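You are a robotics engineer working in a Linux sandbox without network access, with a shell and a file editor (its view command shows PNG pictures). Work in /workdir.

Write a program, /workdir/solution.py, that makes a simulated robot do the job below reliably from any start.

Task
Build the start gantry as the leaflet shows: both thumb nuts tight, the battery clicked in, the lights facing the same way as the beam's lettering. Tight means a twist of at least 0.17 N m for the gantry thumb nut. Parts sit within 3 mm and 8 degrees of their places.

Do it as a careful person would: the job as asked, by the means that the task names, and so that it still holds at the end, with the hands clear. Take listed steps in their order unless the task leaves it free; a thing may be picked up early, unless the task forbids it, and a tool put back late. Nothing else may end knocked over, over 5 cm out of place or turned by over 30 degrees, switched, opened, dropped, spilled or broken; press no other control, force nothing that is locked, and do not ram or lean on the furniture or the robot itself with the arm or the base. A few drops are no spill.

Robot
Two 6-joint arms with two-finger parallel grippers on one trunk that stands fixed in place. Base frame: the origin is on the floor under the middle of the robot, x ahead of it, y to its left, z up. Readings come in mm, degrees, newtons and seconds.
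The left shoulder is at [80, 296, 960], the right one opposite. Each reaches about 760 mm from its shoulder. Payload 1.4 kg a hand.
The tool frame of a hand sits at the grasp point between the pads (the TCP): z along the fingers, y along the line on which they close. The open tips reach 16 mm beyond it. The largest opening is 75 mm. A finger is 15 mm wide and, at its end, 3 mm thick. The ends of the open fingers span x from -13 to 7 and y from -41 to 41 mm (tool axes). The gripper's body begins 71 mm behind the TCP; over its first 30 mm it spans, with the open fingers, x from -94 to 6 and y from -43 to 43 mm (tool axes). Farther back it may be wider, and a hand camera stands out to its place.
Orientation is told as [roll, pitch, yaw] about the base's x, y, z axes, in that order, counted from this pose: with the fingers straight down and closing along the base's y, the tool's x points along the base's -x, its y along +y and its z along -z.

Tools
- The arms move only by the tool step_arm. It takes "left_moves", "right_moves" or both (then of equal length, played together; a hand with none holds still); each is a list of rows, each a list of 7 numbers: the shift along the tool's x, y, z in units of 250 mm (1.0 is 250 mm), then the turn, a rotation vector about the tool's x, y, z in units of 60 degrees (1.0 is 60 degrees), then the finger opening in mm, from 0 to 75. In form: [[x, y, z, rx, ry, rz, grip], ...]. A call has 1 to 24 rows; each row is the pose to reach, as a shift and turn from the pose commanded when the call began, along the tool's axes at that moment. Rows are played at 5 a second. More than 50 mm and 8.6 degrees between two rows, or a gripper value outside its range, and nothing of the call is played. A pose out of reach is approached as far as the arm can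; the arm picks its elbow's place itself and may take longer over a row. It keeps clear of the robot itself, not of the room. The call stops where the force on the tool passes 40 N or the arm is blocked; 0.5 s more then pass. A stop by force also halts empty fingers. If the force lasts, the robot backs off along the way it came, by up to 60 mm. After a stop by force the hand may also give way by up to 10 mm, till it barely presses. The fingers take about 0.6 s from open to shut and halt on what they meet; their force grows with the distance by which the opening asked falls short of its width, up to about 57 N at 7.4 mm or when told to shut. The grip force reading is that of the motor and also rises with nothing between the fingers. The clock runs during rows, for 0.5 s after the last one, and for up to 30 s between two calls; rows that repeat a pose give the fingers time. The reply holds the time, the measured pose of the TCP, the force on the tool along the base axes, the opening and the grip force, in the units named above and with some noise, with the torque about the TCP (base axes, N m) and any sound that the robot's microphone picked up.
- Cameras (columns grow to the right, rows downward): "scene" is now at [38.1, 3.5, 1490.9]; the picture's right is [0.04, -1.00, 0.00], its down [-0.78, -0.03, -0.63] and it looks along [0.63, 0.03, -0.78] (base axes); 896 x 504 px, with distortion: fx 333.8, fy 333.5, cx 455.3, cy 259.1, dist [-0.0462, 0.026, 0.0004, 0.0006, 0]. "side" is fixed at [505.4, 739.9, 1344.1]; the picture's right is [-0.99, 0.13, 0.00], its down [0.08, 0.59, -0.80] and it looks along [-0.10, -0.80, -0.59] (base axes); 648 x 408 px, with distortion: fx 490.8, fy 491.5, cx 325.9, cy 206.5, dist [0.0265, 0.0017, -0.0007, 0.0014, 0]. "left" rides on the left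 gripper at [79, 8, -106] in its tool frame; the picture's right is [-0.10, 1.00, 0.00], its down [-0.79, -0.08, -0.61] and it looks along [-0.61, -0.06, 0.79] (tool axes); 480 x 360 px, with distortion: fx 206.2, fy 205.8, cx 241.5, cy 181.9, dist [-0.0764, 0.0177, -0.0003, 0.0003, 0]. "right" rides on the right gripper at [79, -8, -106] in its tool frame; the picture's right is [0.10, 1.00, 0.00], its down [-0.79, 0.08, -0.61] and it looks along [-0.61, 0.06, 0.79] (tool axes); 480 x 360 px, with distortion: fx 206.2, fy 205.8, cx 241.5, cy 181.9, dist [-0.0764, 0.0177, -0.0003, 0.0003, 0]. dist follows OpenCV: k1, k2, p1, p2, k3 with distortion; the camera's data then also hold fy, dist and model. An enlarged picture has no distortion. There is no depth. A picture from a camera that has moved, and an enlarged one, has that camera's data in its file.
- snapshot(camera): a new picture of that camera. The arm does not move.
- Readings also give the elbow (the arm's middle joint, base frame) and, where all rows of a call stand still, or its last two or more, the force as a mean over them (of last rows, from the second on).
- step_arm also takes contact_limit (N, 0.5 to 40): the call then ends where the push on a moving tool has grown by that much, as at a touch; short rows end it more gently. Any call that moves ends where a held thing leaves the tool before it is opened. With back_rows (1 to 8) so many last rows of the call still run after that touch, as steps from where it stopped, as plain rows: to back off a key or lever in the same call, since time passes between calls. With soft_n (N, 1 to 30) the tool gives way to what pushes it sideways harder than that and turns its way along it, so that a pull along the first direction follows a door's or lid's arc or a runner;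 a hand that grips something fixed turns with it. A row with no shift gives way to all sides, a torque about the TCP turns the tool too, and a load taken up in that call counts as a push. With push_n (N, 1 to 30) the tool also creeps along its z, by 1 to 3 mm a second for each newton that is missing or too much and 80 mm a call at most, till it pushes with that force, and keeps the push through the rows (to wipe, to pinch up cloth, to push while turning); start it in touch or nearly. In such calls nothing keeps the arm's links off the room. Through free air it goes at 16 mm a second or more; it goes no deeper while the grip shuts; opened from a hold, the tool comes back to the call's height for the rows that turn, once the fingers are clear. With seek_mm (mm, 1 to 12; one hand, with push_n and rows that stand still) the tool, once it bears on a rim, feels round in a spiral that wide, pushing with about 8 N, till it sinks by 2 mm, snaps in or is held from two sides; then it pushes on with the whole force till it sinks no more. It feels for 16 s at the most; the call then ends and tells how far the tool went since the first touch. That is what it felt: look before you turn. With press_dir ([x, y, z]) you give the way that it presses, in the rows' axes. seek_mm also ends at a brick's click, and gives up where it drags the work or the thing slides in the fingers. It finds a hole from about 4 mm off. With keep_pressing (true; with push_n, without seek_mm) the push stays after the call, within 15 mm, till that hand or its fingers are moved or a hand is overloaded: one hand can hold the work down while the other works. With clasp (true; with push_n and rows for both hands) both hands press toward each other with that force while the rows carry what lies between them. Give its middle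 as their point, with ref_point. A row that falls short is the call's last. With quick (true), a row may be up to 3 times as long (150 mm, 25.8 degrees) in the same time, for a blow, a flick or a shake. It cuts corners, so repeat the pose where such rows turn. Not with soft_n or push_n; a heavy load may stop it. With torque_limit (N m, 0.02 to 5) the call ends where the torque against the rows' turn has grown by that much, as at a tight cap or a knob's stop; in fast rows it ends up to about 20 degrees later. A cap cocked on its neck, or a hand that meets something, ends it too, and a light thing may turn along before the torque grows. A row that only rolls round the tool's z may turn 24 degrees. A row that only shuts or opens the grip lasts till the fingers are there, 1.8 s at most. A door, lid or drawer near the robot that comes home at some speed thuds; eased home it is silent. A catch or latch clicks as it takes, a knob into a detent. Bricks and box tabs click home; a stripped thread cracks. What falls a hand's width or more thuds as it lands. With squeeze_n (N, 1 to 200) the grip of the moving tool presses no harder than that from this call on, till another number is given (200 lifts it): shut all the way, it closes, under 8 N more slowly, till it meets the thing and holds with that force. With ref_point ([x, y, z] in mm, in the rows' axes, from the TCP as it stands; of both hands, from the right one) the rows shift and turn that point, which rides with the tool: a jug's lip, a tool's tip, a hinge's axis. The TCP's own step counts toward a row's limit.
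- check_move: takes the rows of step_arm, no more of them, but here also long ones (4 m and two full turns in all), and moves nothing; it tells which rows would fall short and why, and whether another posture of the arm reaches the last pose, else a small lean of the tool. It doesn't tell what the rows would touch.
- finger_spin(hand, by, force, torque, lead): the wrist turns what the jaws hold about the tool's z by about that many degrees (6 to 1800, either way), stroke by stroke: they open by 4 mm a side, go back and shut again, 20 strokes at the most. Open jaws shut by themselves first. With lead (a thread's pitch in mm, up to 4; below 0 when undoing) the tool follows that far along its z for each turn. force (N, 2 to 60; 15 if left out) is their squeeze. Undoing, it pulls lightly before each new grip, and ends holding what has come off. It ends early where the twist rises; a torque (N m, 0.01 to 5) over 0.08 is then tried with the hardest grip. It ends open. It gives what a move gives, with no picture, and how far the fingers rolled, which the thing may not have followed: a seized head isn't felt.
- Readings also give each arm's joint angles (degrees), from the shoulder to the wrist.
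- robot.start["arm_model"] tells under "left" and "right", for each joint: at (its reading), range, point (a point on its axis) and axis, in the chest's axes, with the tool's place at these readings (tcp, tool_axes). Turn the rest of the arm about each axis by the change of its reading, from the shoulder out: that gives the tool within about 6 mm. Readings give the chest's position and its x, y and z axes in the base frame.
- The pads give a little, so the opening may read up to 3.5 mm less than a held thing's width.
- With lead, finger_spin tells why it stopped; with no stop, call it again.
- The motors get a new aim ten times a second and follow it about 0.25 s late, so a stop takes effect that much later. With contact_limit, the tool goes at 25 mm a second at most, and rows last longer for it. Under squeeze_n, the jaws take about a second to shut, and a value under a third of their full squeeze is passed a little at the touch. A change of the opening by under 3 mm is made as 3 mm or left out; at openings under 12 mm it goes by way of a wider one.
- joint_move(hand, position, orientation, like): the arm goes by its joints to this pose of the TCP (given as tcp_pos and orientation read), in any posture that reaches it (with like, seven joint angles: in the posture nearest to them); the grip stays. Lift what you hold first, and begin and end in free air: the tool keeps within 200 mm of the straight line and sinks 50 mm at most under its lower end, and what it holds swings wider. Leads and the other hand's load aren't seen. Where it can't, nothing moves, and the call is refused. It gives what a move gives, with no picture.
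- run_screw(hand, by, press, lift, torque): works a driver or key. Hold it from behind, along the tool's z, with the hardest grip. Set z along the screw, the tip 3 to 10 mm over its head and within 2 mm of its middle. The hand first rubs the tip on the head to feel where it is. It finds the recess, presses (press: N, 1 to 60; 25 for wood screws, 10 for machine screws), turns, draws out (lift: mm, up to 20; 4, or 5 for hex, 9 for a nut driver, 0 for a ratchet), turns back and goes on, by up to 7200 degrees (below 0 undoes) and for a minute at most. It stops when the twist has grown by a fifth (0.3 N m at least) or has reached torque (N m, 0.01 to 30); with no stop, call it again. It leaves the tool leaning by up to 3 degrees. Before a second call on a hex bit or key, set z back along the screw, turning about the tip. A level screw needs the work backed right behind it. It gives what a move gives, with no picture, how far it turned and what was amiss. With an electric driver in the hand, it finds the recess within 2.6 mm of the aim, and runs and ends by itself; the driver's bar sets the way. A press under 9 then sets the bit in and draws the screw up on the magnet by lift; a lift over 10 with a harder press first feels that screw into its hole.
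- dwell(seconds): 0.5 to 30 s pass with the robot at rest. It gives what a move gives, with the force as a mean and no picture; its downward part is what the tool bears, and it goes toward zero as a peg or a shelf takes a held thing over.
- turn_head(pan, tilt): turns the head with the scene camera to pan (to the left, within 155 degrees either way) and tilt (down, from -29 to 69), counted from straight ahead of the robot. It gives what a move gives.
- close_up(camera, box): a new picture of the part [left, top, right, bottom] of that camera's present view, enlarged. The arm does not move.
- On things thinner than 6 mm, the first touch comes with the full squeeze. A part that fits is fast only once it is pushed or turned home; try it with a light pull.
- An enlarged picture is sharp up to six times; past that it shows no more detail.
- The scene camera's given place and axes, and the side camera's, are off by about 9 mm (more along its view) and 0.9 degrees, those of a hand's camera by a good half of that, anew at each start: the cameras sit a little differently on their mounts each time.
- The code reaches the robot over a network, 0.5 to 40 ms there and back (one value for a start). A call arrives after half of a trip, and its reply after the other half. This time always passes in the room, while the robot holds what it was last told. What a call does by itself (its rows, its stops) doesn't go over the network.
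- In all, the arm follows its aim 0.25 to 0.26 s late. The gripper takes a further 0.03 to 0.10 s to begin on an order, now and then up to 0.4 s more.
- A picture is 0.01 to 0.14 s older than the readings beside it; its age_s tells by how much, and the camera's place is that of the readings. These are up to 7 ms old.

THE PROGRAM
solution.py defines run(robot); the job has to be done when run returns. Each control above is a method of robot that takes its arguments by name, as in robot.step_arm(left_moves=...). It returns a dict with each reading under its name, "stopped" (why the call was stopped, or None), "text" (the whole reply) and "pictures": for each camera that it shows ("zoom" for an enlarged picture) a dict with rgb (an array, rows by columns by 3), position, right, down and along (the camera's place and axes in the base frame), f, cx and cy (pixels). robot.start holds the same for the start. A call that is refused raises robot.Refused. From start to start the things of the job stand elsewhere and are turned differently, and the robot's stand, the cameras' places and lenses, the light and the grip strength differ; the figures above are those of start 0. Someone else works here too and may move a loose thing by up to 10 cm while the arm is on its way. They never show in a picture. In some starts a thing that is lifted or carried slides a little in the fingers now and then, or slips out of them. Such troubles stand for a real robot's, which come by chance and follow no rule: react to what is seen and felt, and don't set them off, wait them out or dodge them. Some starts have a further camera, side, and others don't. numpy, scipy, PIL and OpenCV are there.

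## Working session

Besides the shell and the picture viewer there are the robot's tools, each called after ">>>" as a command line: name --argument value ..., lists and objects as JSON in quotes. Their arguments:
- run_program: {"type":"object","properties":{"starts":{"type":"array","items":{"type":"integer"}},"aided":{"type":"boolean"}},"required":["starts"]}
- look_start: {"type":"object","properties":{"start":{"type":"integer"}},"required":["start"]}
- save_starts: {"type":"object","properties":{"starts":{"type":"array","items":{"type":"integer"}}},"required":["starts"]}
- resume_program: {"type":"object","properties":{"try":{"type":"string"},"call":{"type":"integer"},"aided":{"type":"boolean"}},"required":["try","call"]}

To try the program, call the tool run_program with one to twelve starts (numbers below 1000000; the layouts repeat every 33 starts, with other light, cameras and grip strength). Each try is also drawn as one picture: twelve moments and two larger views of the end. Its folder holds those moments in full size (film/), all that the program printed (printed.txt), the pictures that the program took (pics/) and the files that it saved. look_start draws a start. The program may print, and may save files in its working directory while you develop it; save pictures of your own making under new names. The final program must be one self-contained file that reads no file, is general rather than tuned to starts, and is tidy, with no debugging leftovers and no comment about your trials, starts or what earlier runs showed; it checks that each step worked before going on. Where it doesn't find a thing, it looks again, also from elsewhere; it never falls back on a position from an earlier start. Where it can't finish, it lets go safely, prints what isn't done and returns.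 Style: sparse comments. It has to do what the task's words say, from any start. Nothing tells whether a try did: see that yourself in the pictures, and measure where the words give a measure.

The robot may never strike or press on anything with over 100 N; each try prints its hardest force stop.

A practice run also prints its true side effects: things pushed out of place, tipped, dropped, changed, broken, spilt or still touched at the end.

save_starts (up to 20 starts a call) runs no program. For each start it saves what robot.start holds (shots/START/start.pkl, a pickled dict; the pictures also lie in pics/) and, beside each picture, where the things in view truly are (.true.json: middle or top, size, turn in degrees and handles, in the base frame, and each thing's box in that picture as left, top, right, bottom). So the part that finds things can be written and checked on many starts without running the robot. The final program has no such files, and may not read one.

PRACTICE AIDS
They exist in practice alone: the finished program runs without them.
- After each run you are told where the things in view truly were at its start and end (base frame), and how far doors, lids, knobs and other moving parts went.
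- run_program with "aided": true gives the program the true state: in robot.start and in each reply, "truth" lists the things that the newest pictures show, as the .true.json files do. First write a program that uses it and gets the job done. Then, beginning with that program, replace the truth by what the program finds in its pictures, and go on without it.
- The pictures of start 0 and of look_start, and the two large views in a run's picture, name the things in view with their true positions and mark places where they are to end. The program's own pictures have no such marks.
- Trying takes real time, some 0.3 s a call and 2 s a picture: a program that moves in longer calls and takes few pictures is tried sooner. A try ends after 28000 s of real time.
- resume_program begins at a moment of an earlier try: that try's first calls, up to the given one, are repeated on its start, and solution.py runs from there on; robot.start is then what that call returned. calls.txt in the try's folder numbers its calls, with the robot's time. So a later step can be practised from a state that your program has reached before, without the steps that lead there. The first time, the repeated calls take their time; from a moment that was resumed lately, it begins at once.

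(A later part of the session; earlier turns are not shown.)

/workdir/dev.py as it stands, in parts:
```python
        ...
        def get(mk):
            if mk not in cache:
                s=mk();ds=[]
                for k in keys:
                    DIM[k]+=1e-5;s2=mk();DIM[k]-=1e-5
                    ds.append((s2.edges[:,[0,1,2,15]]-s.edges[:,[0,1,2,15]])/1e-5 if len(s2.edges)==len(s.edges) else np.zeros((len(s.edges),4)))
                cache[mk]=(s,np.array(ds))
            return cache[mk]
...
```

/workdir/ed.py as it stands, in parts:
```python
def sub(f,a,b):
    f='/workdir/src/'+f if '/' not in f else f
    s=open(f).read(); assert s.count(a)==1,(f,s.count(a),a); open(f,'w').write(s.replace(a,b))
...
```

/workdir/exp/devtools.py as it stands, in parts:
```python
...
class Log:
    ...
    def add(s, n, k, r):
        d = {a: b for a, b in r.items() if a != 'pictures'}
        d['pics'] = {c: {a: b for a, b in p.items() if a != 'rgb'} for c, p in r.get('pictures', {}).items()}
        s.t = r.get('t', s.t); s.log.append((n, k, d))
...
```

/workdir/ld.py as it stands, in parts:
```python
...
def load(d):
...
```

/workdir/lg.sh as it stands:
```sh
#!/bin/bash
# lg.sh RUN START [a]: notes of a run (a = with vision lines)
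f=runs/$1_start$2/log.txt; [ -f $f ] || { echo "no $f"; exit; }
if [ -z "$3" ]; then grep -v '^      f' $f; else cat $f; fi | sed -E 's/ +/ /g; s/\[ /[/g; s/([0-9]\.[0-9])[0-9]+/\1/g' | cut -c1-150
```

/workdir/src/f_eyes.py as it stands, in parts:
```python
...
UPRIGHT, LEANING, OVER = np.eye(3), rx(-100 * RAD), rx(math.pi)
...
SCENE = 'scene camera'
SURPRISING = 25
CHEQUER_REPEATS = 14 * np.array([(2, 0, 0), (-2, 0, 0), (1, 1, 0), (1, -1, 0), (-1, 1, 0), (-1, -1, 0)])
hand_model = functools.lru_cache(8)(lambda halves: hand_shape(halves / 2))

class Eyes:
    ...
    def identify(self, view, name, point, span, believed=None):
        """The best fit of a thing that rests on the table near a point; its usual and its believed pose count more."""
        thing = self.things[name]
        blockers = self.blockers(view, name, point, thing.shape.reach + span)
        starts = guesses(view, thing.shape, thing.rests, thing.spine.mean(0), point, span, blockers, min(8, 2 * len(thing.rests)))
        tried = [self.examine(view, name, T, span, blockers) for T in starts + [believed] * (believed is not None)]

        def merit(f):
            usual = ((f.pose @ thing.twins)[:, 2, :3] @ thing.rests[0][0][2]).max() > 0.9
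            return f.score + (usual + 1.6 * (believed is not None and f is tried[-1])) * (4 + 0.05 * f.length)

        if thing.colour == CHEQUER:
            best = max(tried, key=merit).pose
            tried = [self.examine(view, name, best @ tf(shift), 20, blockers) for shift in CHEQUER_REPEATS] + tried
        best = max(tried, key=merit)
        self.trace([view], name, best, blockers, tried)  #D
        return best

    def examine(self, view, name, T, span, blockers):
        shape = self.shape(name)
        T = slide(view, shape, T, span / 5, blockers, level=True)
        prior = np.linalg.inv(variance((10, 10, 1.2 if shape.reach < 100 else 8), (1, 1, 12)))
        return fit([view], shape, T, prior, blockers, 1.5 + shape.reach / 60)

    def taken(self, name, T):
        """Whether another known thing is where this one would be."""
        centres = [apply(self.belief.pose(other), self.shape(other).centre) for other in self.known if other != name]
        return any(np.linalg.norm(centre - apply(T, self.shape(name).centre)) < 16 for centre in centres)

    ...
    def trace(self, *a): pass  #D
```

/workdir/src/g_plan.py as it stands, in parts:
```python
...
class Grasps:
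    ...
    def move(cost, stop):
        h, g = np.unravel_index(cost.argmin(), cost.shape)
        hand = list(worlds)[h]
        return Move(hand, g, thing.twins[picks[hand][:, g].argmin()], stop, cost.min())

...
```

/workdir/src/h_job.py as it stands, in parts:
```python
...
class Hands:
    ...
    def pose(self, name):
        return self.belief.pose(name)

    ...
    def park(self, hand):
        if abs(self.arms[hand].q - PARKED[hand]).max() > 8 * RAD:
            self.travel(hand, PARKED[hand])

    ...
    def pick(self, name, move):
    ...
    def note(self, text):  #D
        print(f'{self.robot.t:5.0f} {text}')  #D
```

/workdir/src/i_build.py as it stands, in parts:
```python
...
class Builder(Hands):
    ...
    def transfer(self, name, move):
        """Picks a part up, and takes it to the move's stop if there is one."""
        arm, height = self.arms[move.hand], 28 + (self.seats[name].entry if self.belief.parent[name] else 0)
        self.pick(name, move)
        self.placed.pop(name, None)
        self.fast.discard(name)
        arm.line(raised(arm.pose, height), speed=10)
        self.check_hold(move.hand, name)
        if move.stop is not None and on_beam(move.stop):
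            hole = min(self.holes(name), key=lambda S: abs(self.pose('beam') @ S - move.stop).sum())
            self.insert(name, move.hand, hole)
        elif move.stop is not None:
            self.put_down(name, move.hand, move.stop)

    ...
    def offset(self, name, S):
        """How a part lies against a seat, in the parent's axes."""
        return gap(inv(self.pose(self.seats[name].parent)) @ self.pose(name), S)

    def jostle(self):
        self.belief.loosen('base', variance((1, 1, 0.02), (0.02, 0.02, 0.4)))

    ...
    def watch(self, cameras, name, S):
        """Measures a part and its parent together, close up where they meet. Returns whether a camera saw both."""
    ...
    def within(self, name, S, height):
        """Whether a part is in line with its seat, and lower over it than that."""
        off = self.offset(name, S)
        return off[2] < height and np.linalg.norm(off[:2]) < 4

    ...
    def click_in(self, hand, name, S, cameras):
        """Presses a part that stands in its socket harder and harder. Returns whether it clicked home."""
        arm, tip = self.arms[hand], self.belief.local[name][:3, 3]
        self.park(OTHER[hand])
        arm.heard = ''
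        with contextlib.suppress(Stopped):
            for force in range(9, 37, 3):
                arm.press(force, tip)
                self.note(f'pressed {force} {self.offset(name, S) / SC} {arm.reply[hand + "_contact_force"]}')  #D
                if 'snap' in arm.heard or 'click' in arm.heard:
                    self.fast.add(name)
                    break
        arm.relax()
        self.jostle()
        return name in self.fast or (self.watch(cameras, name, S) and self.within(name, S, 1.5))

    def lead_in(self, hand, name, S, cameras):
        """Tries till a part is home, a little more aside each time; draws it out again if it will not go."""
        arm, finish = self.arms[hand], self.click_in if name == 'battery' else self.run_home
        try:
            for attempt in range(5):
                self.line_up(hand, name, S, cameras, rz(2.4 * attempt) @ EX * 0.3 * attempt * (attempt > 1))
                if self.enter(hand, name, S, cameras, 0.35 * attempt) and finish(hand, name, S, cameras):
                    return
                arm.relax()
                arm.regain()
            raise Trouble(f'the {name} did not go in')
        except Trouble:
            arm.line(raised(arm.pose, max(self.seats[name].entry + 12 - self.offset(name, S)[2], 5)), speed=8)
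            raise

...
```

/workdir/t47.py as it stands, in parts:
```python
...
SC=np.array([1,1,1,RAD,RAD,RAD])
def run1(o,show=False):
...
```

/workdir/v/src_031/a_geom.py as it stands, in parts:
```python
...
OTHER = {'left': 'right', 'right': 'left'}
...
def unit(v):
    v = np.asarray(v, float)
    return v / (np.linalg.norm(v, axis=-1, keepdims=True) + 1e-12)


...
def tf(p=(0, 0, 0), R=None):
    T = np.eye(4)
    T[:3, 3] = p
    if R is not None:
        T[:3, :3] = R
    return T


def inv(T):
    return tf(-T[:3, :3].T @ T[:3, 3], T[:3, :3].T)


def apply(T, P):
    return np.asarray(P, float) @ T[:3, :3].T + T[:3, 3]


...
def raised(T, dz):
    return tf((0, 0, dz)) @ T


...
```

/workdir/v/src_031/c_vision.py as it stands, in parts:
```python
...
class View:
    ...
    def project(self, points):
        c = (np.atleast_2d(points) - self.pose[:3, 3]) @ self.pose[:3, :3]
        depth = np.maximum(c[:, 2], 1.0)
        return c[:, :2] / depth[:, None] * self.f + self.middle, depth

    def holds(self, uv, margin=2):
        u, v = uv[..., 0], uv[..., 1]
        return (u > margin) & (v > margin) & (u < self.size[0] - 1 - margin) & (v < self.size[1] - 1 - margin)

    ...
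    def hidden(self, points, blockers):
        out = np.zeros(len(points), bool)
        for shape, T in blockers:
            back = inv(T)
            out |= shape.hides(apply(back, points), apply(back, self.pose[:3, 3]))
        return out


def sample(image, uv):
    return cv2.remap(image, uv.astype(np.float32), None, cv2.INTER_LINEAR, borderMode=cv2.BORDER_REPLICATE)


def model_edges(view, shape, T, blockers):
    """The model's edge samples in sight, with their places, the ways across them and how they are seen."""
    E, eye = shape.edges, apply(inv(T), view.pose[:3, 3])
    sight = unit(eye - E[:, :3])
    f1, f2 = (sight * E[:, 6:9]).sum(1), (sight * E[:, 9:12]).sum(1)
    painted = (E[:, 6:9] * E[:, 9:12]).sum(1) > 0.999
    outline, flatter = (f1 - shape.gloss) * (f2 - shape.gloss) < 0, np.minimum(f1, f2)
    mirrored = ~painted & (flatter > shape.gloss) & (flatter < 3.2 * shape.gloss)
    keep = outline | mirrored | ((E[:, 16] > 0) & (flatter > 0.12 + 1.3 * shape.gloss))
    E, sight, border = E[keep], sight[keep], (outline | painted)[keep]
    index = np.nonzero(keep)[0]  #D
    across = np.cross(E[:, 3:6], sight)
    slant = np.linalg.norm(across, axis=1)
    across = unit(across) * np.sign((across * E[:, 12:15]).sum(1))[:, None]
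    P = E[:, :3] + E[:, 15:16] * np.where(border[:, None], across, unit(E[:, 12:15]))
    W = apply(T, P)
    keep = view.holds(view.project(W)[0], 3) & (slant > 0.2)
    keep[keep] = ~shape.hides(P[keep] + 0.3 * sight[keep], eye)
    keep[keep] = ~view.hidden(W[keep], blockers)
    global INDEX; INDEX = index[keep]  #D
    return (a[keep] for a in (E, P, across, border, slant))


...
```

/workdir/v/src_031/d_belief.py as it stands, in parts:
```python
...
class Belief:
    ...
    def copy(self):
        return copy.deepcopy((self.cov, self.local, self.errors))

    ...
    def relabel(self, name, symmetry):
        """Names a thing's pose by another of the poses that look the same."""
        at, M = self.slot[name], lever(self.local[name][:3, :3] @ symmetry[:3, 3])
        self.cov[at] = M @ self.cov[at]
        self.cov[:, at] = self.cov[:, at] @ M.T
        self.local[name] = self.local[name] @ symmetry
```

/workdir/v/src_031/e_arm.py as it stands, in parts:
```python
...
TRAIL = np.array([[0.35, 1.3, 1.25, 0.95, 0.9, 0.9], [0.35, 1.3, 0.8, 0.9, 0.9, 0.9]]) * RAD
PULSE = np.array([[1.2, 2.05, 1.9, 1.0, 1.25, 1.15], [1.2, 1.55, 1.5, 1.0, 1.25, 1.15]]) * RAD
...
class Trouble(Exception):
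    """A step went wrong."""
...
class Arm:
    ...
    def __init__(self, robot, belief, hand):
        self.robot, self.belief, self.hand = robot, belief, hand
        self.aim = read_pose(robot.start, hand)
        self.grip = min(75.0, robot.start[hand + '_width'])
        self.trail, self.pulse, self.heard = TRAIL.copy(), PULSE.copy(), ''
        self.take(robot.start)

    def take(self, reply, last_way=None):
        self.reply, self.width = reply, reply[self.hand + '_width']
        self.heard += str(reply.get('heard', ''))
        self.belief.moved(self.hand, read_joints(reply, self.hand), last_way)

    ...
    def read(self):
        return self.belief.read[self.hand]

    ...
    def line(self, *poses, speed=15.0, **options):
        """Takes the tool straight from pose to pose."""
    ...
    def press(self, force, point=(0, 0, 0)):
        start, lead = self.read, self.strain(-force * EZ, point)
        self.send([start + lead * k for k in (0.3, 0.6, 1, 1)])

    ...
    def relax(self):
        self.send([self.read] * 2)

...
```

```bash
cd /workdir && sed -n 1,135p src/b_shapes.py; cat replay.py; cat t46.py t47.py; for d in runs/030_* runs/031_*; do grep -B6 -m1 -E 'pressed 9 ' $d/log.txt | grep -E ' seen ' | cut -c1-70; done
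```

```text
# ---------------------------------------------------------------- the parts' shapes

ANY, RED, YELLOW, GREEN, ORANGE, BLUE, GREY, DARK, GLOSSY, WHITE, TEAL, WOOD, SHADE, CHEQUER = range(14)


def ring(radius, n=24, centre=(0, 0)):
    a = np.arange(n) * 2 * math.pi / n
    return np.c_[np.cos(a), np.sin(a)] * radius + centre


def rectangle(x0, x1, y0, y1):
    return np.array([(x0, y0), (x1, y0), (x1, y1), (x0, y1)], float)


def sides(outline):
    """Start, vector and outward normal of each side of an anticlockwise outline."""
    d = np.roll(outline, -1, 0) - outline
    return outline, d, unit(np.c_[d[:, 1], -d[:, 0]])


def lifted(xy, z):
    xy = np.atleast_2d(xy)
    return np.c_[xy, np.full(len(xy), float(z))]


class Shape:
    """Convex solids and painted marks, sampled along their edges and over their skin; true within `rough` mm.

    A face that is seen flatter than `gloss` (a sine) mirrors the background and vanishes in it."""

    def __init__(self, step, grain, rough=0.2, gloss=0.0):
        self.step, self.grain, self.rough, self.gloss = step, grain, rough, gloss
        self.hulls, self.blocks, self.edges, self.skin = [], [], [], []

    def line(self, F, a, b, n1, n2, out, colour, radius=0.0, crease=True):
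        length = np.linalg.norm(b - a)
        n = max(1, round(length / self.step))
        R = F[:3, :3]
        rest = np.r_[R @ unit(b - a), R @ n1, R @ n2, R @ out, radius, crease, colour, length / n, len(self.edges)]
        points = apply(F, a + np.outer((np.arange(n) + 0.5) / n, b - a))
        self.edges.append(np.c_[points, np.tile(rest, (n, 1))])

    def patch(self, F, corner, u, v, normal, colour, outline=None):
        nu, nv = (max(1, round(np.linalg.norm(d) / self.grain)) for d in (u, v))
        a, b = (g.reshape(-1, 1) for g in np.meshgrid((np.arange(nu) + 0.5) / nu, (np.arange(nv) + 0.5) / nv))
        P = corner + a * u + b * v
        if outline is not None:
            start, _, out = sides(outline)
            P = P[(P[:, :2] @ out.T <= (start * out).sum(1)).all(1)]
        rest = np.r_[F[:3, :3] @ normal, np.linalg.norm(np.cross(u, v)) / (nu * nv), colour]
        self.skin.append(np.c_[apply(F, P), np.tile(rest, (len(P), 1))])

    def prism(self, outline, z0, z1, colour, F=tf(), radius=0.0, edges=True, block=True):
        start, d, out = sides(outline)
        lo, hi = outline.min(0), outline.max(0)
        normals = np.vstack([lifted(out, 0), EZ, -EZ]) @ F[:3, :3].T
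        offsets = np.r_[(start * out).sum(1), z1, -z0] - 0.3 * radius - 0.15
        self.hulls.append((normals, offsets + normals @ F[:3, 3]))
        if block:
            self.blocks.append((F @ tf(np.r_[(lo + hi) / 2, (z0 + z1) / 2]), np.r_[hi - lo, z1 - z0] / 2))
        for z, n in ((z0, -EZ), (z1, EZ)):
            self.patch(F, np.r_[lo, z], (hi - lo)[0] * EX, (hi - lo)[1] * EY, n, colour, outline)
        core = outline - radius * (out + np.roll(out, 1, 0))
        out = lifted(out, 0)
        for i, (a, b) in enumerate(zip(core, np.roll(core, -1, 0))):
            self.patch(F, np.r_[start[i], z0], np.r_[d[i], 0], (z1 - z0) * EZ, out[i], colour)
            if edges:
                low, high, sharp = z0 + radius, z1 - radius, radius < 0.7
                for z, n in ((low, -EZ), (high, EZ)):
                    self.line(F, np.r_[a, z], np.r_[b, z], out[i], n, out[i] + n, colour, radius, sharp)
                self.line(F, np.r_[a, low], np.r_[a, high], out[i], out[i - 1], out[i] + out[i - 1], colour,
                          radius, sharp and len(outline) == 4)

    def box(self, x0, x1, y0, y1, z0, z1, colour, **more):
        self.prism(rectangle(x0, x1, y0, y1), z0, z1, colour, **more)

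    def loft(self, low, high, colour, edges=True, capped=False):
        """A tapering block between two anticlockwise quadrangles."""
        rise, run = high - low, np.roll(low, -1, 0) - low
        out = unit(np.cross(run, rise))
        normals = np.vstack([out, -EZ, EZ])
        self.hulls.append((normals, (normals * np.vstack([low, low[0], high[0]])).sum(1) - 0.15))
        for i in range(4 * edges):
            top = high[(i + 1) % 4] - high[i]
            self.patch(tf(), low[i] + (run[i] - top) / 4, (run[i] + top) / 2, rise[i] - (run[i] - top) / 2, out[i], colour)
            self.line(tf(), low[i], high[i], out[i], out[i - 1], out[i] + out[i - 1], colour, crease=False)
            if capped:
                self.line(tf(), high[i], high[(i + 1) % 4], out[i], EZ, out[i] + EZ, colour, crease=False)

    def rim(self, outline, which, colour, F):
        start, d, out = (lifted(v, 0) for v in sides(outline))
        for i in which:
            self.line(F, start[i], start[i] + d[i], EZ, EZ, out[i], colour)

    def mark(self, outline, z, colour, F=tf(), edges=True):
        start, _, out = sides(outline)
        self.rim(outline, range(len(outline) * edges), colour, F @ tf((0, 0, z)))
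        for S in self.skin:
            P = apply(inv(F), S[:, :3])
            inside = (P[:, :2] @ out.T <= (start * out).sum(1)).all(1) & (abs(P[:, 2] - z) < 0.5)
            S[inside & (S[:, 3:6] @ F[:3, 2] > 0.9), 7] = colour

    def socket(self, x, half, wall, z0, z1, colour, edges=True):
        a, b = half
        self.box(x - a - wall, x + a + wall, -b - wall, -b, z0, z1, colour, edges=False)
        self.box(x - a - wall, x + a + wall, b, b + wall, z0, z1, colour, edges=False)
        self.box(x - a - wall, x - a, -b, b, z0, z1, colour, edges=False)
        self.box(x + a, x + a + wall, -b, b, z0, z1, colour, edges=False)
        start, d, out = (lifted(v, 0) for v in sides(rectangle(x - a - wall, x + a + wall, -b - wall, b + wall)))
        for i, corner in enumerate(start + z1 * EZ if edges else ()):
            self.line(tf(), corner, corner + d[i], out[i], EZ, out[i] + EZ, colour)
            self.line(tf(), corner - (z1 - z0) * EZ, corner, out[i], out[i - 1], out[i] + out[i - 1], colour)

    def done(self):
        self.edges, self.skin = np.vstack([np.zeros((0, 20))] + self.edges), np.vstack(self.skin)
        self.normals = np.vstack([n for n, _ in self.hulls])
        self.offsets = np.concatenate([d for _, d in self.hulls])
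        self.firsts = np.cumsum([0] + [len(d) for _, d in self.hulls[:-1]])
        self.corners = np.vstack([apply(T, half * CUBE) for T, half in self.blocks])
        self.centre = (self.corners.min(0) + self.corners.max(0)) / 2
        self.reach = np.linalg.norm(self.corners - self.centre, axis=1).max()
        return self

    def hides(self, points, eye):
        """Which of the points this shape hides from the eye; both are given in its frame."""
        if not len(points):
            return np.zeros(0, bool)
        height = points @ self.normals.T - self.offsets
        rate = (eye - points) @ self.normals.T
        t = -height / np.where(abs(rate) < 1e-9, 1e-9, rate)
        enter = np.maximum.reduceat(np.where(rate < 0, t, 0), self.firsts, axis=1)
        leave = np.minimum.reduceat(np.where(rate >= 0, t, 1), self.firsts, axis=1)
        return (np.maximum(enter, 0) < np.minimum(leave, 1)).any(1)
"""Replays a run's logged replies against its own solution.py (or the current one): rp(dir, hook)"""
import pickle,glob,os,sys,cv2,numpy as np,tempfile
from ld import load
class End(BaseException): pass
class Replay:
    class Refused(Exception): pass
    def __init__(s,d,upto=None):
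        s.d=os.path.abspath(d);s.l=load(s.d);s.i=0;s.upto=upto or len(s.l)-1
        s.start=dict(s.l[0][2]);s.start['pictures']={c:dict(p,rgb=cv2.imread(f'{s.d}/pics/000_{c}.png')[...,::-1].copy()) for c,p in s.start['pics'].items()}
    def __getattr__(s,n):
        def f(**k):
            s.i+=1
            if s.i>s.upto or s.l[s.i][0]!=n: raise End(f'{s.i} {n}')
            r=dict(s.l[s.i][2]);r.pop('last',0)
            if 'refused' in r: raise s.Refused(r['refused'])
            r['pictures']={c:dict(p,file=r['file'],rgb=cv2.imread(r['file'])[...,::-1].copy()) for c,p in r['pics'].items()}
            return r
        return f
def rp(d,hook=None,upto=None,code=None):
    r=Replay(d,upto);g={'__name__':'x'};src=open(code or d+'/solution.py').read();exec(compile(src,'solution.py','exec'),g)
    g['Log'].save=lambda s:None
    for c in ('Hands',):
        init=g[c].__init__
        def keep(s,*a,init=init): g['J']=s;init(s,*a)
        g[c].__init__=keep
    if hook: hook(g)
    here=os.getcwd();os.makedirs('/workdir/v/rp',exist_ok=True);os.chdir('/workdir/v/rp');[os.remove(f) for f in glob.glob('*')]
    try: g['run'](r)
    except End as e: print('replay ended at',e)
    finally: os.chdir(here)
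    return g
def rp_from(d,ck,fn,hook=None,upto=None,code=None):
    """replays from a checkpoint; fn(builder) does the work"""
    r=Replay(d,upto);g={'__name__':'x'};exec(compile(open(code or d+'/solution.py').read(),'solution.py','exec'),g)
    g['Log'].save=lambda s:None
    if hook: hook(g)
    ck=os.path.abspath(glob.glob(f'{d}/ck{ck:04d}_*')[0]);here=os.getcwd();os.makedirs('/workdir/v/rp',exist_ok=True);os.chdir('/workdir/v/rp');[os.remove(f) for f in glob.glob('*')]
    log,j=g['resumed'](r,ck);r.i=log.before;g['J']=j
    try: fn(j)
    except End as e: print('replay ended at',e)
    finally: os.chdir(here)
    return g
"""t46.py RUN_startS NAME: dump the state at each measure/identify of NAME"""
import sys,pickle,copy,numpy as np
from replay import rp
d,part=sys.argv[1],sys.argv[2]
out=[]
def hook(g):
    E=g['Eyes']; pic=E.picture
    def picture(s,*a,**k):
        v=pic(s,*a,**k); v.rec=s.robot.log[-1][2]; v.wood0=v.wood; return v
    E.picture=picture
    for fn in ('measure','identify'):
        def wrap(f,fn=fn):
            def w(s,views,name,*a,**k):
                if name.startswith(part):
                    vs=views if fn=='measure' else [views]
                    out.append(dict(fn=fn,name=name,a=copy.deepcopy(a),k=copy.deepcopy(k),n=len(s.robot.log),k0=getattr(s,'k',0)+1,belief=copy.deepcopy(s.belief.__dict__),known=list(s.known),
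                        width={h:x.width for h,x in s.arms.items()},views=[(v.camera,v.rec['file'],v.rec['pics']['zoom'],v.wood0) for v in vs]))
                return f(s,views,name,*a,**k)
            return w
        setattr(E,fn,wrap(getattr(E,fn)))
    E.trace=lambda s,*a: setattr(s,'k',getattr(s,'k',0)+1)
from replay import rp_from
if len(sys.argv)>3: rp_from('runs/'+d,int(sys.argv[3]),lambda j:j.persist(j.step,part),hook,upto=int(sys.argv[4]))
else: rp('runs/'+d,hook)
pickle.dump(out,open(f'v/set_{d}_{part}.pkl','wb'));print(d,len(out))
"""t47.py setfile..: re-evaluates dumped measure/identify calls with the current src"""
from dev import *
import types
things=all_things()
SC=np.array([1,1,1,RAD,RAD,RAD])
def run1(o,show=False):
    b=Belief();b.__dict__.update(copy.deepcopy(o['belief']))
    e=Eyes.__new__(Eyes);e.belief=b;e.things=things;e.known=list(o['known']);e.phantoms=[];e.surprise=0
    e.arms={h:types.SimpleNamespace(width=w,q=b.joints(h)) for h,w in o['width'].items()}
    vs=[]
    for cam,f,p,wood in o['views']:
        v=View(dict(p,rgb=cv2.imread(f)[...,::-1].copy()),b.pose(cam),wood);v.camera=cam;vs.append(v)
    got=[];e.trace=lambda views,name,best,bl,*a:got.append((best,bl))
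    T0=b.pose(o['name'])if o['name'] in b.local else None
    r=getattr(e,o['fn'])(vs if o['fn']=='measure' else vs[0],o['name'],*o['a'],**o['k'])
    if not got: return None
    f,bl=got[-1]
    off=gap(f.pose@nearest_twin(things[o['name']],f.pose,T0),T0)/SC if T0 is not None else 0*SC
    return f,off,r if o['fn']=='measure' else 'id',vs[0],bl
if __name__=='__main__':
  for s in sys.argv[1:]:
    s,_,lim=s.partition(':');print(s)
    for o in pickle.load(open(f'v/set_{s}.pkl','rb'))[:int(lim or 99)]:
        x=run1(o)
        if x: f,off,r,v,_=x;print(f"f{o['k0']:03d} {v.camera[:5]} b{f.backed:.2f} c{f.coloured:.2f} L{f.length:.0f} {off.round(1)} {r}")
 1101 [870] seen [ 0.1  -0.07  5.57 -0.37 -1.46  0.3 ]
 1036 [817] seen [-0.25  0.22  6.2   0.01  0.23 -0.38]
 1056 [826] seen [-0.2  -0.12  6.45 -0.61  0.34  0.29]
 1120 [892] seen [-0.04  0.03  6.31  0.21 -0.56  0.33]
 1108 [904] seen [-0.19  0.01  6.06 -0.47  0.06 -0.02]
 1429 [1135] seen [-0.13  0.15  5.79 -0.91 -0.17  0.02]
 1000 [797] seen [-0.03  0.03  5.39 -0.68  0.66  0.78]
 1023 [823] seen [ 0.07 -0.    6.14  0.06 -0.23 -0.5 ]
  996 [791] seen [ 0.06 -0.03  6.08  0.45  0.37 -0.39]
 1036 [804] seen [ 0.12  0.15  6.05  0.96 -0.11 -0.32]
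 1067 [834] seen [ 0.26 -0.31  6.15 -0.51 -0.07 -0.44]
 1062 [892] seen [ 0.08 -0.03  5.98  0.21 -0.22 -0.4 ]
 1155 [923] seen [-0.29  0.25  6.1   0.34 -0.2  -0.27]
 1188 [956] seen [-0.24  0.29  5.8   0.47 -0.43 -0.24]
 1234 [970] seen [ 0.13 -0.06  6.02 -0.57 -0.69  0.21]
 1071 [857] seen [-0.13 -0.16  6.17 -0.35  0.77  0.59]
 1348 [1126] seen [-0.22  0.04  6.26 -0.26  0.4   0.18]
 1118 [882] seen [ 0.03  0.24  6.63  0.37  0.43 -0.48]
 1109 [904] seen [ 0.23 -0.35  6.33 -0.52  0.05 -0.44]
 1130 [975] seen [ 0.01 -0.09  6.13  0.68  0.38  0.52]
 1088 [848] seen [ 0.15 -0.01  5.91 -0.8   0.05  0.59]
```

```bash
cd /workdir && export OMP_NUM_THREADS=1 OPENBLAS_NUM_THREADS=1; ls v/set_*batt* 2>/dev/null; (timeout 500 python3 t46.py 033_start90 battery 2>&1 | tail -1; timeout 300 python3 t46.py 031_start75 battery 2>&1 | tail -1) & (timeout 280 python3 t46.py 031_start82 battery 2>&1 | tail -1; timeout 280 python3 t46.py 031_start67 battery 2>&1 | tail -1); wait
```

```text
v/set_026_start33_battery.pkl
v/set_026_start36_battery.pkl
v/set_026_start39_battery.pkl
v/set_026_start45_battery.pkl
TypeError: 'NoneType' object is not subscriptable
031_start75 38
031_start82 41
031_start67 67
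```

```bash
cd /workdir && export OMP_NUM_THREADS=1 OPENBLAS_NUM_THREADS=1; cat ld.py; python3 - <<'E'
from ld import load
l=load('/workdir/runs/033_start90');print(len(l),l[0][0],type(l[0][2]),list(l[0][2])[:40], l[0][2].get('pics',{}).keys(), l[1][0])
E
ls runs/033_start90/pics | head -5; python3 t46.py 033_start90 battery 2>&1 | tail -6
```

```text
import pickle,glob,cv2,numpy as np,os
def load(d):
    log=pickle.load(open(d+'/log.pkl','rb'))
    fs=[f for f in sorted(glob.glob(d+'/pics/*.png'),key=lambda f:int(os.path.basename(f).split('_')[0])) if not os.path.basename(f).startswith('000')]
    k=0;last=None
    for i,(n,a,r) in enumerate(log):
        if 'left_tcp_pos' in r:last=r
        r['last']=last
        if i and r['pics']:
            r['file']=fs[k];k+=1;r['cam']=list(r['pics'].values())[0]
    return log
787 start <class 'dict'> ['stopped', 'text', 't', 'left_tcp_pos', 'left_orientation', 'left_contact_force', 'left_moment', 'left_width', 'left_finger_force', 'left_joint angles', 'left_elbow', 'right_tcp_pos', 'right_orientation', 'right_contact_force', 'right_moment', 'right_width', 'right_finger_force', 'right_joint angles', 'right_elbow', 'chest position', 'chest axes', 'head pan, tilt', '5.99 times; it has an f, cx and cy of its own', 'arm_model', 'pics', 'last'] dict_keys(['zoom']) close_up
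1001_zoom.json
1001_zoom.png
1002_zoom.json
1002_zoom.png
1009_zoom.json
  File "/workdir/replay.py", line 20, in rp
    r=Replay(d,upto);g={'__name__':'x'};src=open(code or d+'/solution.py').read();exec(compile(src,'solution.py','exec'),g)
  File "/workdir/replay.py", line 9, in __init__
    s.start=dict(s.l[0][2]);s.start['pictures']={c:dict(p,rgb=cv2.imread(f'{s.d}/pics/000_{c}.png')[...,::-1].copy()) for c,p in s.start['pics'].items()}
                                                              ~~~~~~~~~~~~~~~~~~~~~~~~~~~~~~~~~~~~~^^^^^^^^^^
TypeError: 'NoneType' object is not subscriptable
```

```bash
cd /workdir && export OMP_NUM_THREADS=1 OPENBLAS_NUM_THREADS=1; ls runs/033_start90/pics | grep png | sort -n | head -3; ls runs/033_start90/pics | grep -c png; python3 - <<'E'
from ld import load
l=load('/workdir/runs/033_start90');print(sum(bool(r['pics']) for _,_,r in l[1:]), l[1][2]['file'])
E
sed -i "s|for c,p in s.start\['pics'\].items()}|for c,p in s.start['pics'].items() if c!='zoom'}|" replay.py; python3 t46.py 033_start90 battery 2>&1 | tail -2
```

```text
824_zoom.png
825_zoom.png
828_zoom.png
346
345 /workdir/runs/033_start90/pics/824_zoom.png
replay ended at 2 close_up
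033_start90 0
```

```bash
cd /workdir && export OMP_NUM_THREADS=1 OPENBLAS_NUM_THREADS=1; sed -i "s|    k=0;last=None|    k=int(bool(log[0][2].get('pics',{}).get('zoom')));last=None|" ld.py; python3 t46.py 033_start90 battery 2>&1 | tail -2
S="033_start90_battery 031_start75_battery 031_start82_battery 031_start67_battery"
python3 t47.py $S > v/old.txt; sed -i 's/flatter > 0.12 + 1.3 \* shape.gloss/flatter > 0.12 + 2.4 * shape.gloss/' src/c_vision.py; python3 t47.py $S > v/new.txt; diff -y -W 170 --suppress-common-lines v/old.txt v/new.txt | sed 's/  */ /g' | head -70
```

```text
033_start90 74
f069 right b0.85 c0.64 L234 [-1.6 1.7 -0.1 0. 0.7 -0.3] id			 |	f069 right b0.87 c0.64 L131 [-1.6 1.6 -0.1 0.1 0.6 -0.2] id
f070 right b0.85 c0.64 L234 [-1.6 1.4 -0. -0. 0.8 -0.2] True		 |	f070 right b0.87 c0.64 L130 [-1.6 1.1 0.1 0. 0.8 -0.2] True
f076 right b0.60 c0.04 L122 [ 1.8 4.2 0.1 2.7 -0.9 -0.2] id			 |	f076 right b0.58 c0.03 L123 [ 1.8 4.2 0.1 2.7 -0.8 -0.2] id
f077 right b0.42 c0.04 L228 [ 0.6 2.4 0.6 0.4 0.7 -0.3] False		 |	f077 right b0.57 c0.01 L126 [ 0.6 2.4 0.4 -0.1 0.9 -0.4] True
f079 right b0.56 c-0.06 L124 [ 1.5 2.6 46.3 -155.4 89.4 1.1] id	 |	f079 right b0.56 c-0.03 L124 [ 1.2 3.4 0.3 0.9 0.3 -0.1] id
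f083 right b0.45 c0.06 L231 [ 0.4 -1. 0.4 -1.2 2. 0.1] id			 |	f083 right b0.61 c0.03 L123 [ 0. -1.5 0.1 3. -1.2 -0.2] id
f084 right b0.40 c0.03 L230 [ 0.6 -0.7 -0.5 0. 1. -0.2] False		 |	f084 right b0.62 c0.03 L128 [ 0.4 -1. 0.2 -0.1 1.2 -0.1] True
f087 right b0.45 c0.04 L228 [ -1. -1.2 -45.2 -89.5 -155.1 1.1] id	 |	f087 right b0.65 c0.02 L128 [ -0.8 -0.9 -45.7 -89.5 -155.1 1.1] id
f090 right b0.46 c0.08 L232 [ 0.9 -1.1 0.6 -1.5 1.9 0.2] id			 |	f090 right b0.51 c0.02 L125 [ 0.7 -1.4 0.3 2.3 -1.2 -0.2] id
f091 right b0.40 c0.05 L231 [ 0.9 -1. 0.4 -0.4 1. -0.1] False		 |	f091 right b0.60 c0.05 L128 [ 0.9 -1.1 0.6 -0.3 1. -0.1] True
f092 right b0.16 c0.40 L112 [261.2 41.2 0.1 -0.2 -0.1 28.3] id		 |	f092 right b0.16 c0.40 L112 [261.3 41.2 0. -0.1 -0.1 28.3] id
f094 right b0.44 c0.00 L231 [ 0.9 -0.9 0.3 -0.4 1. -0. ] id			 |	f094 right b0.62 c0.03 L126 [ -0.1 -1.2 -45.6 155.1 -89.4 -1.7] id
f097 right b0.40 c0.06 L231 [ 0.8 -1.2 0.8 -0.8 1.4 0.1] id			 |	f097 right b0.60 c0.04 L124 [ 0.6 -1.7 0.2 2.8 -1.4 -0. ] id
f098 right b0.41 c0.05 L231 [ 1. -1. 0.1 -0.4 1. -0.2] False		 |	f098 right b0.61 c0.04 L128 [ 0.9 -1.2 0.6 -0.3 1. -0.1] True
f100 right b0.43 c0.01 L231 [ 0.8 -1.3 1. -0.7 1.3 0. ] id			 |	f100 right b0.61 c0.03 L126 [ -0. -1.3 -45.6 155.1 -89.4 -1.7] id
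f316 left b0.80 c0.48 L230 [-0.8 -1.3 -0.1 0.1 0.2 0.1] id			 |	f316 left b0.76 c0.48 L131 [-0.7 -1.5 -0.2 -0.1 0.3 0.1] id
f317 left b0.80 c0.57 L229 [-1.1 -1.2 0. 0.1 0.2 0. ] True		 |	f317 left b0.76 c0.56 L131 [-1.1 -1.1 0.1 -0.1 0.4 0. ] True
f322 scene b0.33 c0.32 L249 [-173.1 -484. -29.9 -36.4 -103.7 -104. ] id	 |	f322 scene b0.41 c0.32 L198 [-127. -483.7 -29.9 -84.9 31. 31.2] id
f324 left b0.81 c0.49 L214 [ 0.1 -1. -0.2 0.2 0.1 -0.1] id			 |	f324 left b0.79 c0.49 L136 [ 0. -0.8 -0. 0.1 -0. -0.1] id
f325 left b0.81 c0.65 L213 [-0.1 -0.6 0. 0.2 0.1 -0.1] True		 |	f325 left b0.79 c0.65 L136 [-0.2 -0.5 0.2 0.1 -0. -0.1] True
f331 left b0.65 c0.20 L122 [ 0.2 -4.9 -0.2 -4.5 -0.4 -0. ] id			 |	f331 left b0.60 c0.18 L123 [-0.4 -3.5 -0.1 -2.9 0.3 -0.3] id
f332 left b0.52 c0.19 L224 [-0.6 -1.3 0.4 0.1 0.5 -0.2] True		 |	f332 left b0.61 c0.14 L127 [-0.5 -1.2 0.3 0.6 0.5 -0. ] True
f285 left b0.88 c0.63 L212 [ 0.2 0.3 -0.6 0.8 0.5 -0.2] id			 |	f285 left b0.88 c0.63 L109 [ 0.1 0.3 -0.5 0.7 0.4 -0.2] id
f286 left b0.88 c0.63 L212 [ 0.1 0.3 -0.5 0.7 0.5 -0.2] True		 |	f286 left b0.88 c0.63 L108 [-0. 0.3 -0.5 0.6 0.5 -0.2] True
f292 left b0.70 c0.23 L125 [ 0. -1.9 45.8 179.2 -0.4 -0.3] id		 |	f292 left b0.69 c0.24 L121 [ 0.5 -5.8 -0.2 -4.4 -0.6 0. ] id
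f293 left b0.49 c0.26 L221 [-0.6 -0.2 0.1 -0.3 -0. -0.1] id			 |	f293 left b0.72 c0.29 L129 [ -0.8 -1.2 -46.1 179.8 -0.8 -0.6] id
f294 left b0.49 c0.26 L221 [-0.6 -0.2 0.1 -0.3 -0. -0.1] True		 |	f294 left b0.73 c0.26 L129 [-0.6 -0.4 -0.1 -0.2 0. -0.1] True
```

```bash
cd /workdir && export OMP_NUM_THREADS=1 OPENBLAS_NUM_THREADS=1; ./lg.sh 031 67 | grep -i batt | cut -c1-110; cat > t60.py <<'E'
exec(open('t47.py').read().split("if __name__")[0])
def band(view,T,blockers):
    eye=apply(inv(T),view.pose[:3,3]);side=np.sign(eye[1])
    P=np.array([[(x,8.5*side,z) for x in np.linspace(-10,10,11)] for z in (38.6,7.4)])
    facing=(unit(eye-P)[...,1]*side).min()
    W=apply(T,P.reshape(-1,3));uv=view.project(W)[0]
    seen=(view.holds(uv)&~view.hidden(W,blockers)).reshape(2,-1)
    r,g,b=sample(view.image,uv.reshape(2,-1,2)).transpose(2,0,1)
    return facing,seen.sum(1),[round(float(np.median(d[s])),0) if s.sum()>2 else None for d,s in zip(g-r,seen)]
for s in sys.argv[1:]:
    print(s)
    for o in pickle.load(open(f'v/set_{s}.pkl','rb')):
        x=run1(o)
        if x:
            f,off,r,v,bl=x;fa,n,e=band(v,f.pose,bl)
            if fa>0.1 and f.backed>0.45 and f.length>55: print(f"f{o['k0']:03d} {v.camera[0]} b{f.backed:.2f} up{f.pose[2,2]:.0f} face{fa:.2f} {e}",end=' | ')
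    print()
E
python3 t60.py 033_start90_battery 031_start75_battery 031_start82_battery 031_start67_battery
```

```text
 64 [53] == battery blocks beam: left 10.3 to [563. 380. 748.5]
 1012 [769] == battery: left cost 5.9 tilt 45 stop [420. 280. 740.]
 1049 [799] == battery: left cost 10.9 tilt 46 stop [368.5 399.9 748.5 ]
 1061 [812] == battery: left cost 11.6 tilt 52 stop [391.5 360.0 753. ]
 1095 [842] == battery: left cost 5.4 tilt 38 stop [420. 280. 740.]
 1132 [871] == battery: left cost 1.5 tilt 15 stop None
 1137 [874] TROUBLE the battery does not lie as expected
 1139 [878] == battery: left cost 10.6 tilt 52 stop [391.5 360.0 753. ]
 1169 [904] == battery: left cost 5.4 tilt 38 stop [420. 280. 740.]
 1205 [933] == battery: left cost 1.5 tilt 15 stop None
033_start90_battery
f060 l b0.82 up-0 face0.98 [12.0, -2.0] | f061 l b0.82 up-0 face0.98 [12.0, -2.0] | f062 l b0.87 up0 face0.99 [64.0, 0.0] | f063 l b0.87 up0 face0.96 [92.0, 1.0] | f064 l b0.81 up0 face0.96 [82.0, -1.0] | f065 l b0.80 up0 face0.96 [62.0, -1.0] | f067 l b0.78 up-0 face0.99 [10.0, -2.0] | f068 l b0.78 up-0 face0.99 [10.0, -2.0] | f069 r b0.87 up-0 face0.37 [110.0, 6.0] | f070 r b0.87 up-0 face0.37 [110.0, 7.0] | f071 r b0.81 up-0 face0.22 [50.0, 6.0] | f072 r b0.79 up-0 face0.14 [27.0, 5.0] | f073 r b0.80 up-0 face0.13 [14.0, 11.0] | f074 r b0.84 up1 face0.13 [-28.0, -25.0] | f076 r b0.58 up1 face0.25 [1.0, -13.0] | f077 r b0.57 up1 face0.30 [-1.0, -14.0] | f079 r b0.56 up1 face0.28 [-4.0, -14.0] | f083 r b0.61 up-1 face0.28 [-13.0, 9.0] | f084 r b0.62 up-1 face0.33 [-14.0, 6.0] | f086 r b0.46 up-0 face0.41 [None, None] | f087 r b0.65 up1 face0.33 [5.0, -13.0] | f090 r b0.51 up-1 face0.29 [-13.0, 9.0] | f091 r b0.60 up-1 face0.34 [-14.0, 7.0] | f094 r b0.62 up1 face0.34 [4.0, -13.0] | f097 r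 b0.60 up-1 face0.28 [-13.0, 9.0] | f098 r b0.61 up-1 face0.34 [-14.0, 6.0] | f100 r b0.61 up1 face0.34 [5.0, -12.0] | f132 l b0.76 up1 face0.78 [None, 81.0] | f136 l b0.76 up1 face0.78 [None, 75.0] | f140 l b0.72 up1 face0.77 [None, 55.0] | 
031_start75_battery
f006 s b0.73 up0 face0.81 [90.0, 1.0] | f290 l b0.78 up0 face0.90 [127.0, 0.0] | f291 l b0.78 up0 face0.90 [127.0, 0.0] | f292 l b0.79 up0 face0.80 [108.0, 1.0] | f293 l b0.85 up0 face0.74 [112.0, 1.0] | f294 l b0.81 up0 face0.73 [99.0, 1.0] | f295 l b0.81 up0 face0.73 [119.0, 0.0] | f296 l b0.83 up0 face0.83 [129.0, 1.0] | f297 l b0.83 up0 face0.83 [129.0, 1.0] | f298 l b0.68 up-0 face0.94 [15.0, -2.0] | f299 l b0.67 up-0 face0.94 [15.0, -2.0] | f300 l b0.86 up0 face0.96 [71.0, -2.0] | f301 l b0.87 up0 face0.97 [92.0, -3.0] | f302 l b0.83 up-0 face0.97 [61.0, -2.0] | f303 l b0.70 up1 face0.97 [19.0, -7.0] | f305 l b0.78 up1 face0.95 [31.0, -11.0] | f306 l b0.79 up1 face0.95 [31.0, -11.0] | f307 r b0.73 up1 face0.50 [44.0, -9.0] | f308 r b0.73 up1 face0.50 [44.0, -9.0] | f309 r b0.71 up1 face0.60 [43.0, -8.0] | f310 r b0.70 up1 face0.65 [30.0, -8.0] | f311 r b0.65 up1 face0.65 [34.0, -11.0] | f312 r b0.83 up1 face0.65 [88.0, -9.0] | f316 r b0.79 up1 face0.65 [102.0, -12.0] | f318 l b0.61 up1 face0.13 [40.0, -1.0] | f320 r b0.79 up1 face0.65 [102.0, -12.0] | f322 l b0.60 up1 face0.13 [39.0, -2.0] | f324 r b0.78 up1 face0.65 [90.0, -11.0] | f326 l b0.68 up1 face0.13 [40.0, 0.0] | f328 r b0.77 up1 face0.65 [84.0, -10.0] | f330 l b0.62 up1 face0.13 [43.0, -2.0] | f332 r b0.77 up1 face0.65 [94.0, -12.0] | f334 l b0.65 up1 face0.14 [41.0, -1.0] | f336 r b0.77 up1 face0.65 [93.0, -11.0] | f338 l b0.52 up1 face0.13 [39.0, -1.0] | f340 r b0.86 up1 face0.59 [81.0, 5.0] | f457 s b0.79 up1 face0.52 [55.0, 4.0] | 
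031_start82_battery
f006 s b0.47 up-0 face0.24 [-17.0, -16.0] | f007 s b0.73 up0 face0.88 [112.0, 0.0] | f316 l b0.76 up0 face0.37 [82.0, -1.0] | f317 l b0.76 up0 face0.37 [82.0, -2.0] | f318 l b0.62 up0 face0.24 [56.0, -3.0] | f319 l b0.64 up0 face0.17 [34.0, -1.0] | f320 s b0.47 up0 face0.24 [-20.0, -21.0] | f323 s b0.84 up0 face0.88 [93.0, 1.0] | f324 l b0.79 up0 face0.40 [105.0, 1.0] | f325 l b0.79 up0 face0.40 [105.0, 0.0] | f326 l b0.66 up0 face0.23 [64.0, 1.0] | f327 l b0.68 up0 face0.16 [12.0, 1.0] | f328 l b0.71 up0 face0.15 [32.0, -2.0] | f329 l b0.66 up1 face0.15 [-24.0, -26.0] | f331 l b0.60 up1 face0.26 [27.0, -15.0] | f332 l b0.61 up1 face0.31 [25.0, -14.0] | f344 r b0.81 up1 face0.81 [None, 3.0] | f348 r b0.82 up1 face0.82 [None, 2.0] | f352 r b0.72 up1 face0.81 [None, 4.0] | f356 r b0.76 up1 face0.82 [None, 3.0] | f360 r b0.82 up1 face0.81 [None, 3.0] | f364 r b0.82 up1 face0.81 [None, 4.0] | f368 r b0.77 up1 face0.81 [None, 3.0] | f535 s b0.83 up1 face0.51 [68.0, 5.0] | 
031_start67_battery
f007 s b0.84 up-0 face0.79 [123.0, 1.0] | f029 l b0.78 up-0 face0.91 [120.0, 1.0] | f030 l b0.79 up-0 face0.91 [120.0, 1.0] | f031 l b0.81 up-0 face0.81 [124.0, 2.0] | f032 l b0.83 up-0 face0.75 [130.0, 2.0] | f033 l b0.80 up-0 face0.75 [116.0, 3.0] | f034 l b0.83 up-0 face0.76 [60.0, 3.0] | f035 l b0.81 up0 face0.84 [106.0, 1.0] | f036 l b0.81 up0 face0.84 [106.0, 1.0] | f285 l b0.88 up0 face0.38 [97.0, -1.0] | f286 l b0.88 up0 face0.38 [97.0, -1.0] | f287 l b0.77 up0 face0.21 [32.0, -1.0] | f288 l b0.82 up0 face0.14 [9.0, -3.0] | f289 l b0.84 up-0 face0.14 [7.0, 0.0] | f290 l b0.85 up1 face0.16 [-23.0, -31.0] | f292 l b0.69 up1 face0.24 [25.0, -14.0] | f293 l b0.72 up1 face0.35 [24.0, -13.0] | f294 l b0.73 up-1 face0.35 [-13.0, 24.0] | f295 l b0.65 up-1 face0.21 [-13.0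, 19.0] | f313 l b0.67 up-1 face0.51 [26.0, -12.0] | f342 r b0.84 up1 face0.95 [None, 0.0] | f346 r b0.80 up1 face0.95 [None, 0.0] | f350 r b0.81 up1 face0.95 [None, 1.0] | f541 s b0.85 up1 face0.53 [51.0, 3.0] | 
```

```bash
cd /workdir && export OMP_NUM_THREADS=1 OPENBLAS_NUM_THREADS=1; cat > p_tmp.py <<'E'
from ed import *
sub('f_eyes.py',"""        best = max(tried, key=merit)
        self.trace([view], name, best, blockers, tried)  #D
        return best
""","""        best = max(tried, key=merit)
        if name == 'battery' and self.upended(view, best.pose, blockers):
            best = best._replace(pose=best.pose @ END_OVER_END)
        self.trace([view], name, best, blockers, tried)  #D
        return best

    def upended(self, view, T, blockers):
        \"\"\"Whether the battery's band is at the other end than in this pose; where it doesn't show, as last believed.\"\"\"
        facing = unit(apply(inv(T), view.pose[:3, 3]))[1]
        P = apply(T, [(x, 8.5 * np.sign(facing), z) for z in (38.6, 7.4) for x in np.linspace(-10, 10, 11)])
        uv = view.project(P)[0]
        red, green, _ = sample(view.image, uv[None])[0].T * (view.holds(uv) & ~view.hidden(P, blockers))
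        here, there = np.median((green - red).reshape(2, -1), axis=1) * (abs(facing) > 0.19)
        agreement = T[:3, 2] @ self.belief.pose('battery')[:3, 2] if 'battery' in self.belief.local else 0
        return here + 6 * agreement < there
""")
sub('f_eyes.py',"SURPRISING = 25\n","SURPRISING = 25\nEND_OVER_END = tf((0, 0, 46), OVER)\n")
sub('i_build.py',"""        self.park(OTHER[hand])
        arm.heard = ''
        with contextlib.suppress(Stopped):
            for force in range(9, 37, 3):
                arm.press(force, tip)
                self.note(f'pressed {force} {self.offset(name, S) / SC} {arm.reply[hand + "_contact_force"]}')  #D
                if 'snap' in arm.heard or 'click' in arm.heard:
                    self.fast.add(name)
                    break
        arm.relax()
        self.jostle()
        return name in self.fast or (self.watch(cameras, name, S) and self.within(name, S, 1.5))
""","""        self.park(OTHER[hand])
        with contextlib.suppress(Stopped):
            for force in range(9, 37, 3):
                if arm.clicked:
                    break
                arm.press(force, tip)
                self.note(f'pressed {force} {self.offset(name, S) / SC} {arm.reply[hand + "_contact_force"]}')  #D
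        arm.relax()
        self.jostle()
        if arm.clicked:
            self.fast.add(name)
        return arm.clicked or (self.watch(cameras, name, S) and self.within(name, S, 1.5))

    def latch(self, hand, name, S, cameras):
        \"\"\"Clicks in a part that has just entered; one that has sunk home without meeting its catch is upside down.\"\"\"
        arm = self.arms[hand]
        if self.within(name, S, 2.5) and not arm.clicked:
            arm.line(raised(arm.pose, 25), speed=8)
            self.belief.relabel(name, END_OVER_END)
            raise Trouble(f'the {name} is upside down')
        return self.click_in(hand, name, S, cameras)
""")
sub('i_build.py',"""self.click_in if name == 'battery' else self.run_home
        try:
""","""self.latch if name == 'battery' else self.run_home
        arm.clicked = False
        try:
""")
sub('i_build.py',"""        self.pick(name, move)
        S = min(""","""        self.pick(name, move)
        self.arms[move.hand].clicked = False
        S = min(""")
sub('e_arm.py',"self.trail, self.pulse, self.heard = TRAIL.copy(), PULSE.copy(), ''","self.trail, self.pulse, self.clicked = TRAIL.copy(), PULSE.copy(), False")
sub('e_arm.py',"        self.heard += str(reply.get('heard', ''))\n","        self.clicked |= any(sound in str(reply.get('heard')) for sound in ('snap', 'click'))\n")
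E
python3 p_tmp.py && rm p_tmp.py; grep -n "heard" src/*.py t25.py mock.py | cut -c1-160; grep -n "def relabel" -A10 src/d_belief.py
S="033_start90_battery 031_start75_battery 031_start82_battery 031_start67_battery"
python3 t47.py $S > v/new2.txt;  diff -y -W 170 --suppress-common-lines v/new.txt v/new2.txt | sed 's/  */ /g'; grep -h -i -E "snap|click|thud" runs/03[01]_*/calls.txt | sed -E 's/^[0-9]+ [0-9.]+ s //' | sort | uniq -c; grep -h -o -i -E "heard.{0,60}|SAYS.{0,10}(snap|click|sound).{0,40}" runs/03[01]_*/log.txt | sort | uniq -c | sort -rn | head
```

```text
src/e_arm.py:68:        self.clicked |= any(sound in str(reply.get('heard')) for sound in ('snap', 'click'))
t25.py:18:def _press(s,*a): s.heard='snap'
139:    def relabel(self, name, symmetry):
140-        """Names a thing's pose by another of the poses that look the same."""
141-        at, M = self.slot[name], lever(self.local[name][:3, :3] @ symmetry[:3, 3])
142-        self.cov[at] = M @ self.cov[at]
143-        self.cov[:, at] = self.cov[:, at] @ M.T
144-        self.local[name] = self.local[name] @ symmetry
f078 right b0.17 c0.49 L98 [ 259. 54. 45.8 -177.1 26.8 0.5] id	 |	f078 right b0.17 c0.49 L98 [258.8 54.8 -0.2 1. -0.2 42.5] id
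f080 right b0.85 c0.22 L11 [ 36.3 -117.2 8.5 55. -73.8 -36.7] id	 |	f080 right b0.85 c0.22 L11 [ -8.5 -127.8 8.5 -55. 73.8 -36.7] id
f081 right b0.16 c0.24 L81 [ 264.4 36.8 45.9 -175.1 -40.2 0. ] id	 |	f081 right b0.16 c0.24 L81 [264.4 37.1 -0.1 0.4 -0.2 85.5] id
f082 scene b0.85 c0.43 L116 [ 0.9 3.6 46. -89.6 -155.8 -0. ] id	 |	f082 scene b0.85 c0.43 L116 [ 0.7 3.7 -0. 0.2 0.2 -0.1] id
f083 right b0.61 c0.03 L123 [ 0. -1.5 0.1 3. -1.2 -0.2] id			 |	f083 right b0.61 c0.03 L123 [ 0.8 0.9 -45.9 -153.1 88.5 1.4] id
f086 right b0.46 c0.39 L84 [416.7 44. -37.5 -87.2 25. 21.9] id		 |	f086 right b0.46 c0.39 L84 [414.9 -2. -37.5 87.1 -25.3 21.6] id
f088 right b0.48 c0.33 L12 [ 36.5 -156.8 -33. -86.6 -39.4 -55.1] id	 |	f088 right b0.48 c0.33 L12 [ 27.7 -201.9 -33. 86.2 39.2 -55.3] id
f090 right b0.51 c0.02 L125 [ 0.7 -1.4 0.3 2.3 -1.2 -0.2] id			 |	f090 right b0.51 c0.02 L125 [ 1.5 0.6 -45.7 -153.6 88.8 0.8] id
f093 right b0.81 c0.45 L47 [421.2 50.4 -37.5 -87.3 24.8 22.1] id		 |	f093 right b0.81 c0.45 L47 [419.5 4.4 -37.5 87.2 -25.1 21.7] id
f097 right b0.60 c0.04 L124 [ 0.6 -1.7 0.2 2.8 -1.4 -0. ] id			 |	f097 right b0.60 c0.04 L124 [ 1.6 0.7 -45.7 -153.3 88.3 0.9] id
f101 right b0.83 c0.43 L46 [421.3 51.1 -37.5 -87.3 24.8 22.1] id		 |	f101 right b0.83 c0.43 L46 [419.7 5.1 -37.5 87.1 -25.1 21.7] id
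f321 scene b0.00 c0.00 L0 [ -97.3 261.7 -34.5 0.6 -0.8 -169.1] id	 |	f321 scene b0.00 c0.00 L0 [-57.1 239.3 -34.5 0.6 0.4 10.9] id
     24 snapshot
     21 heard: snap']
```

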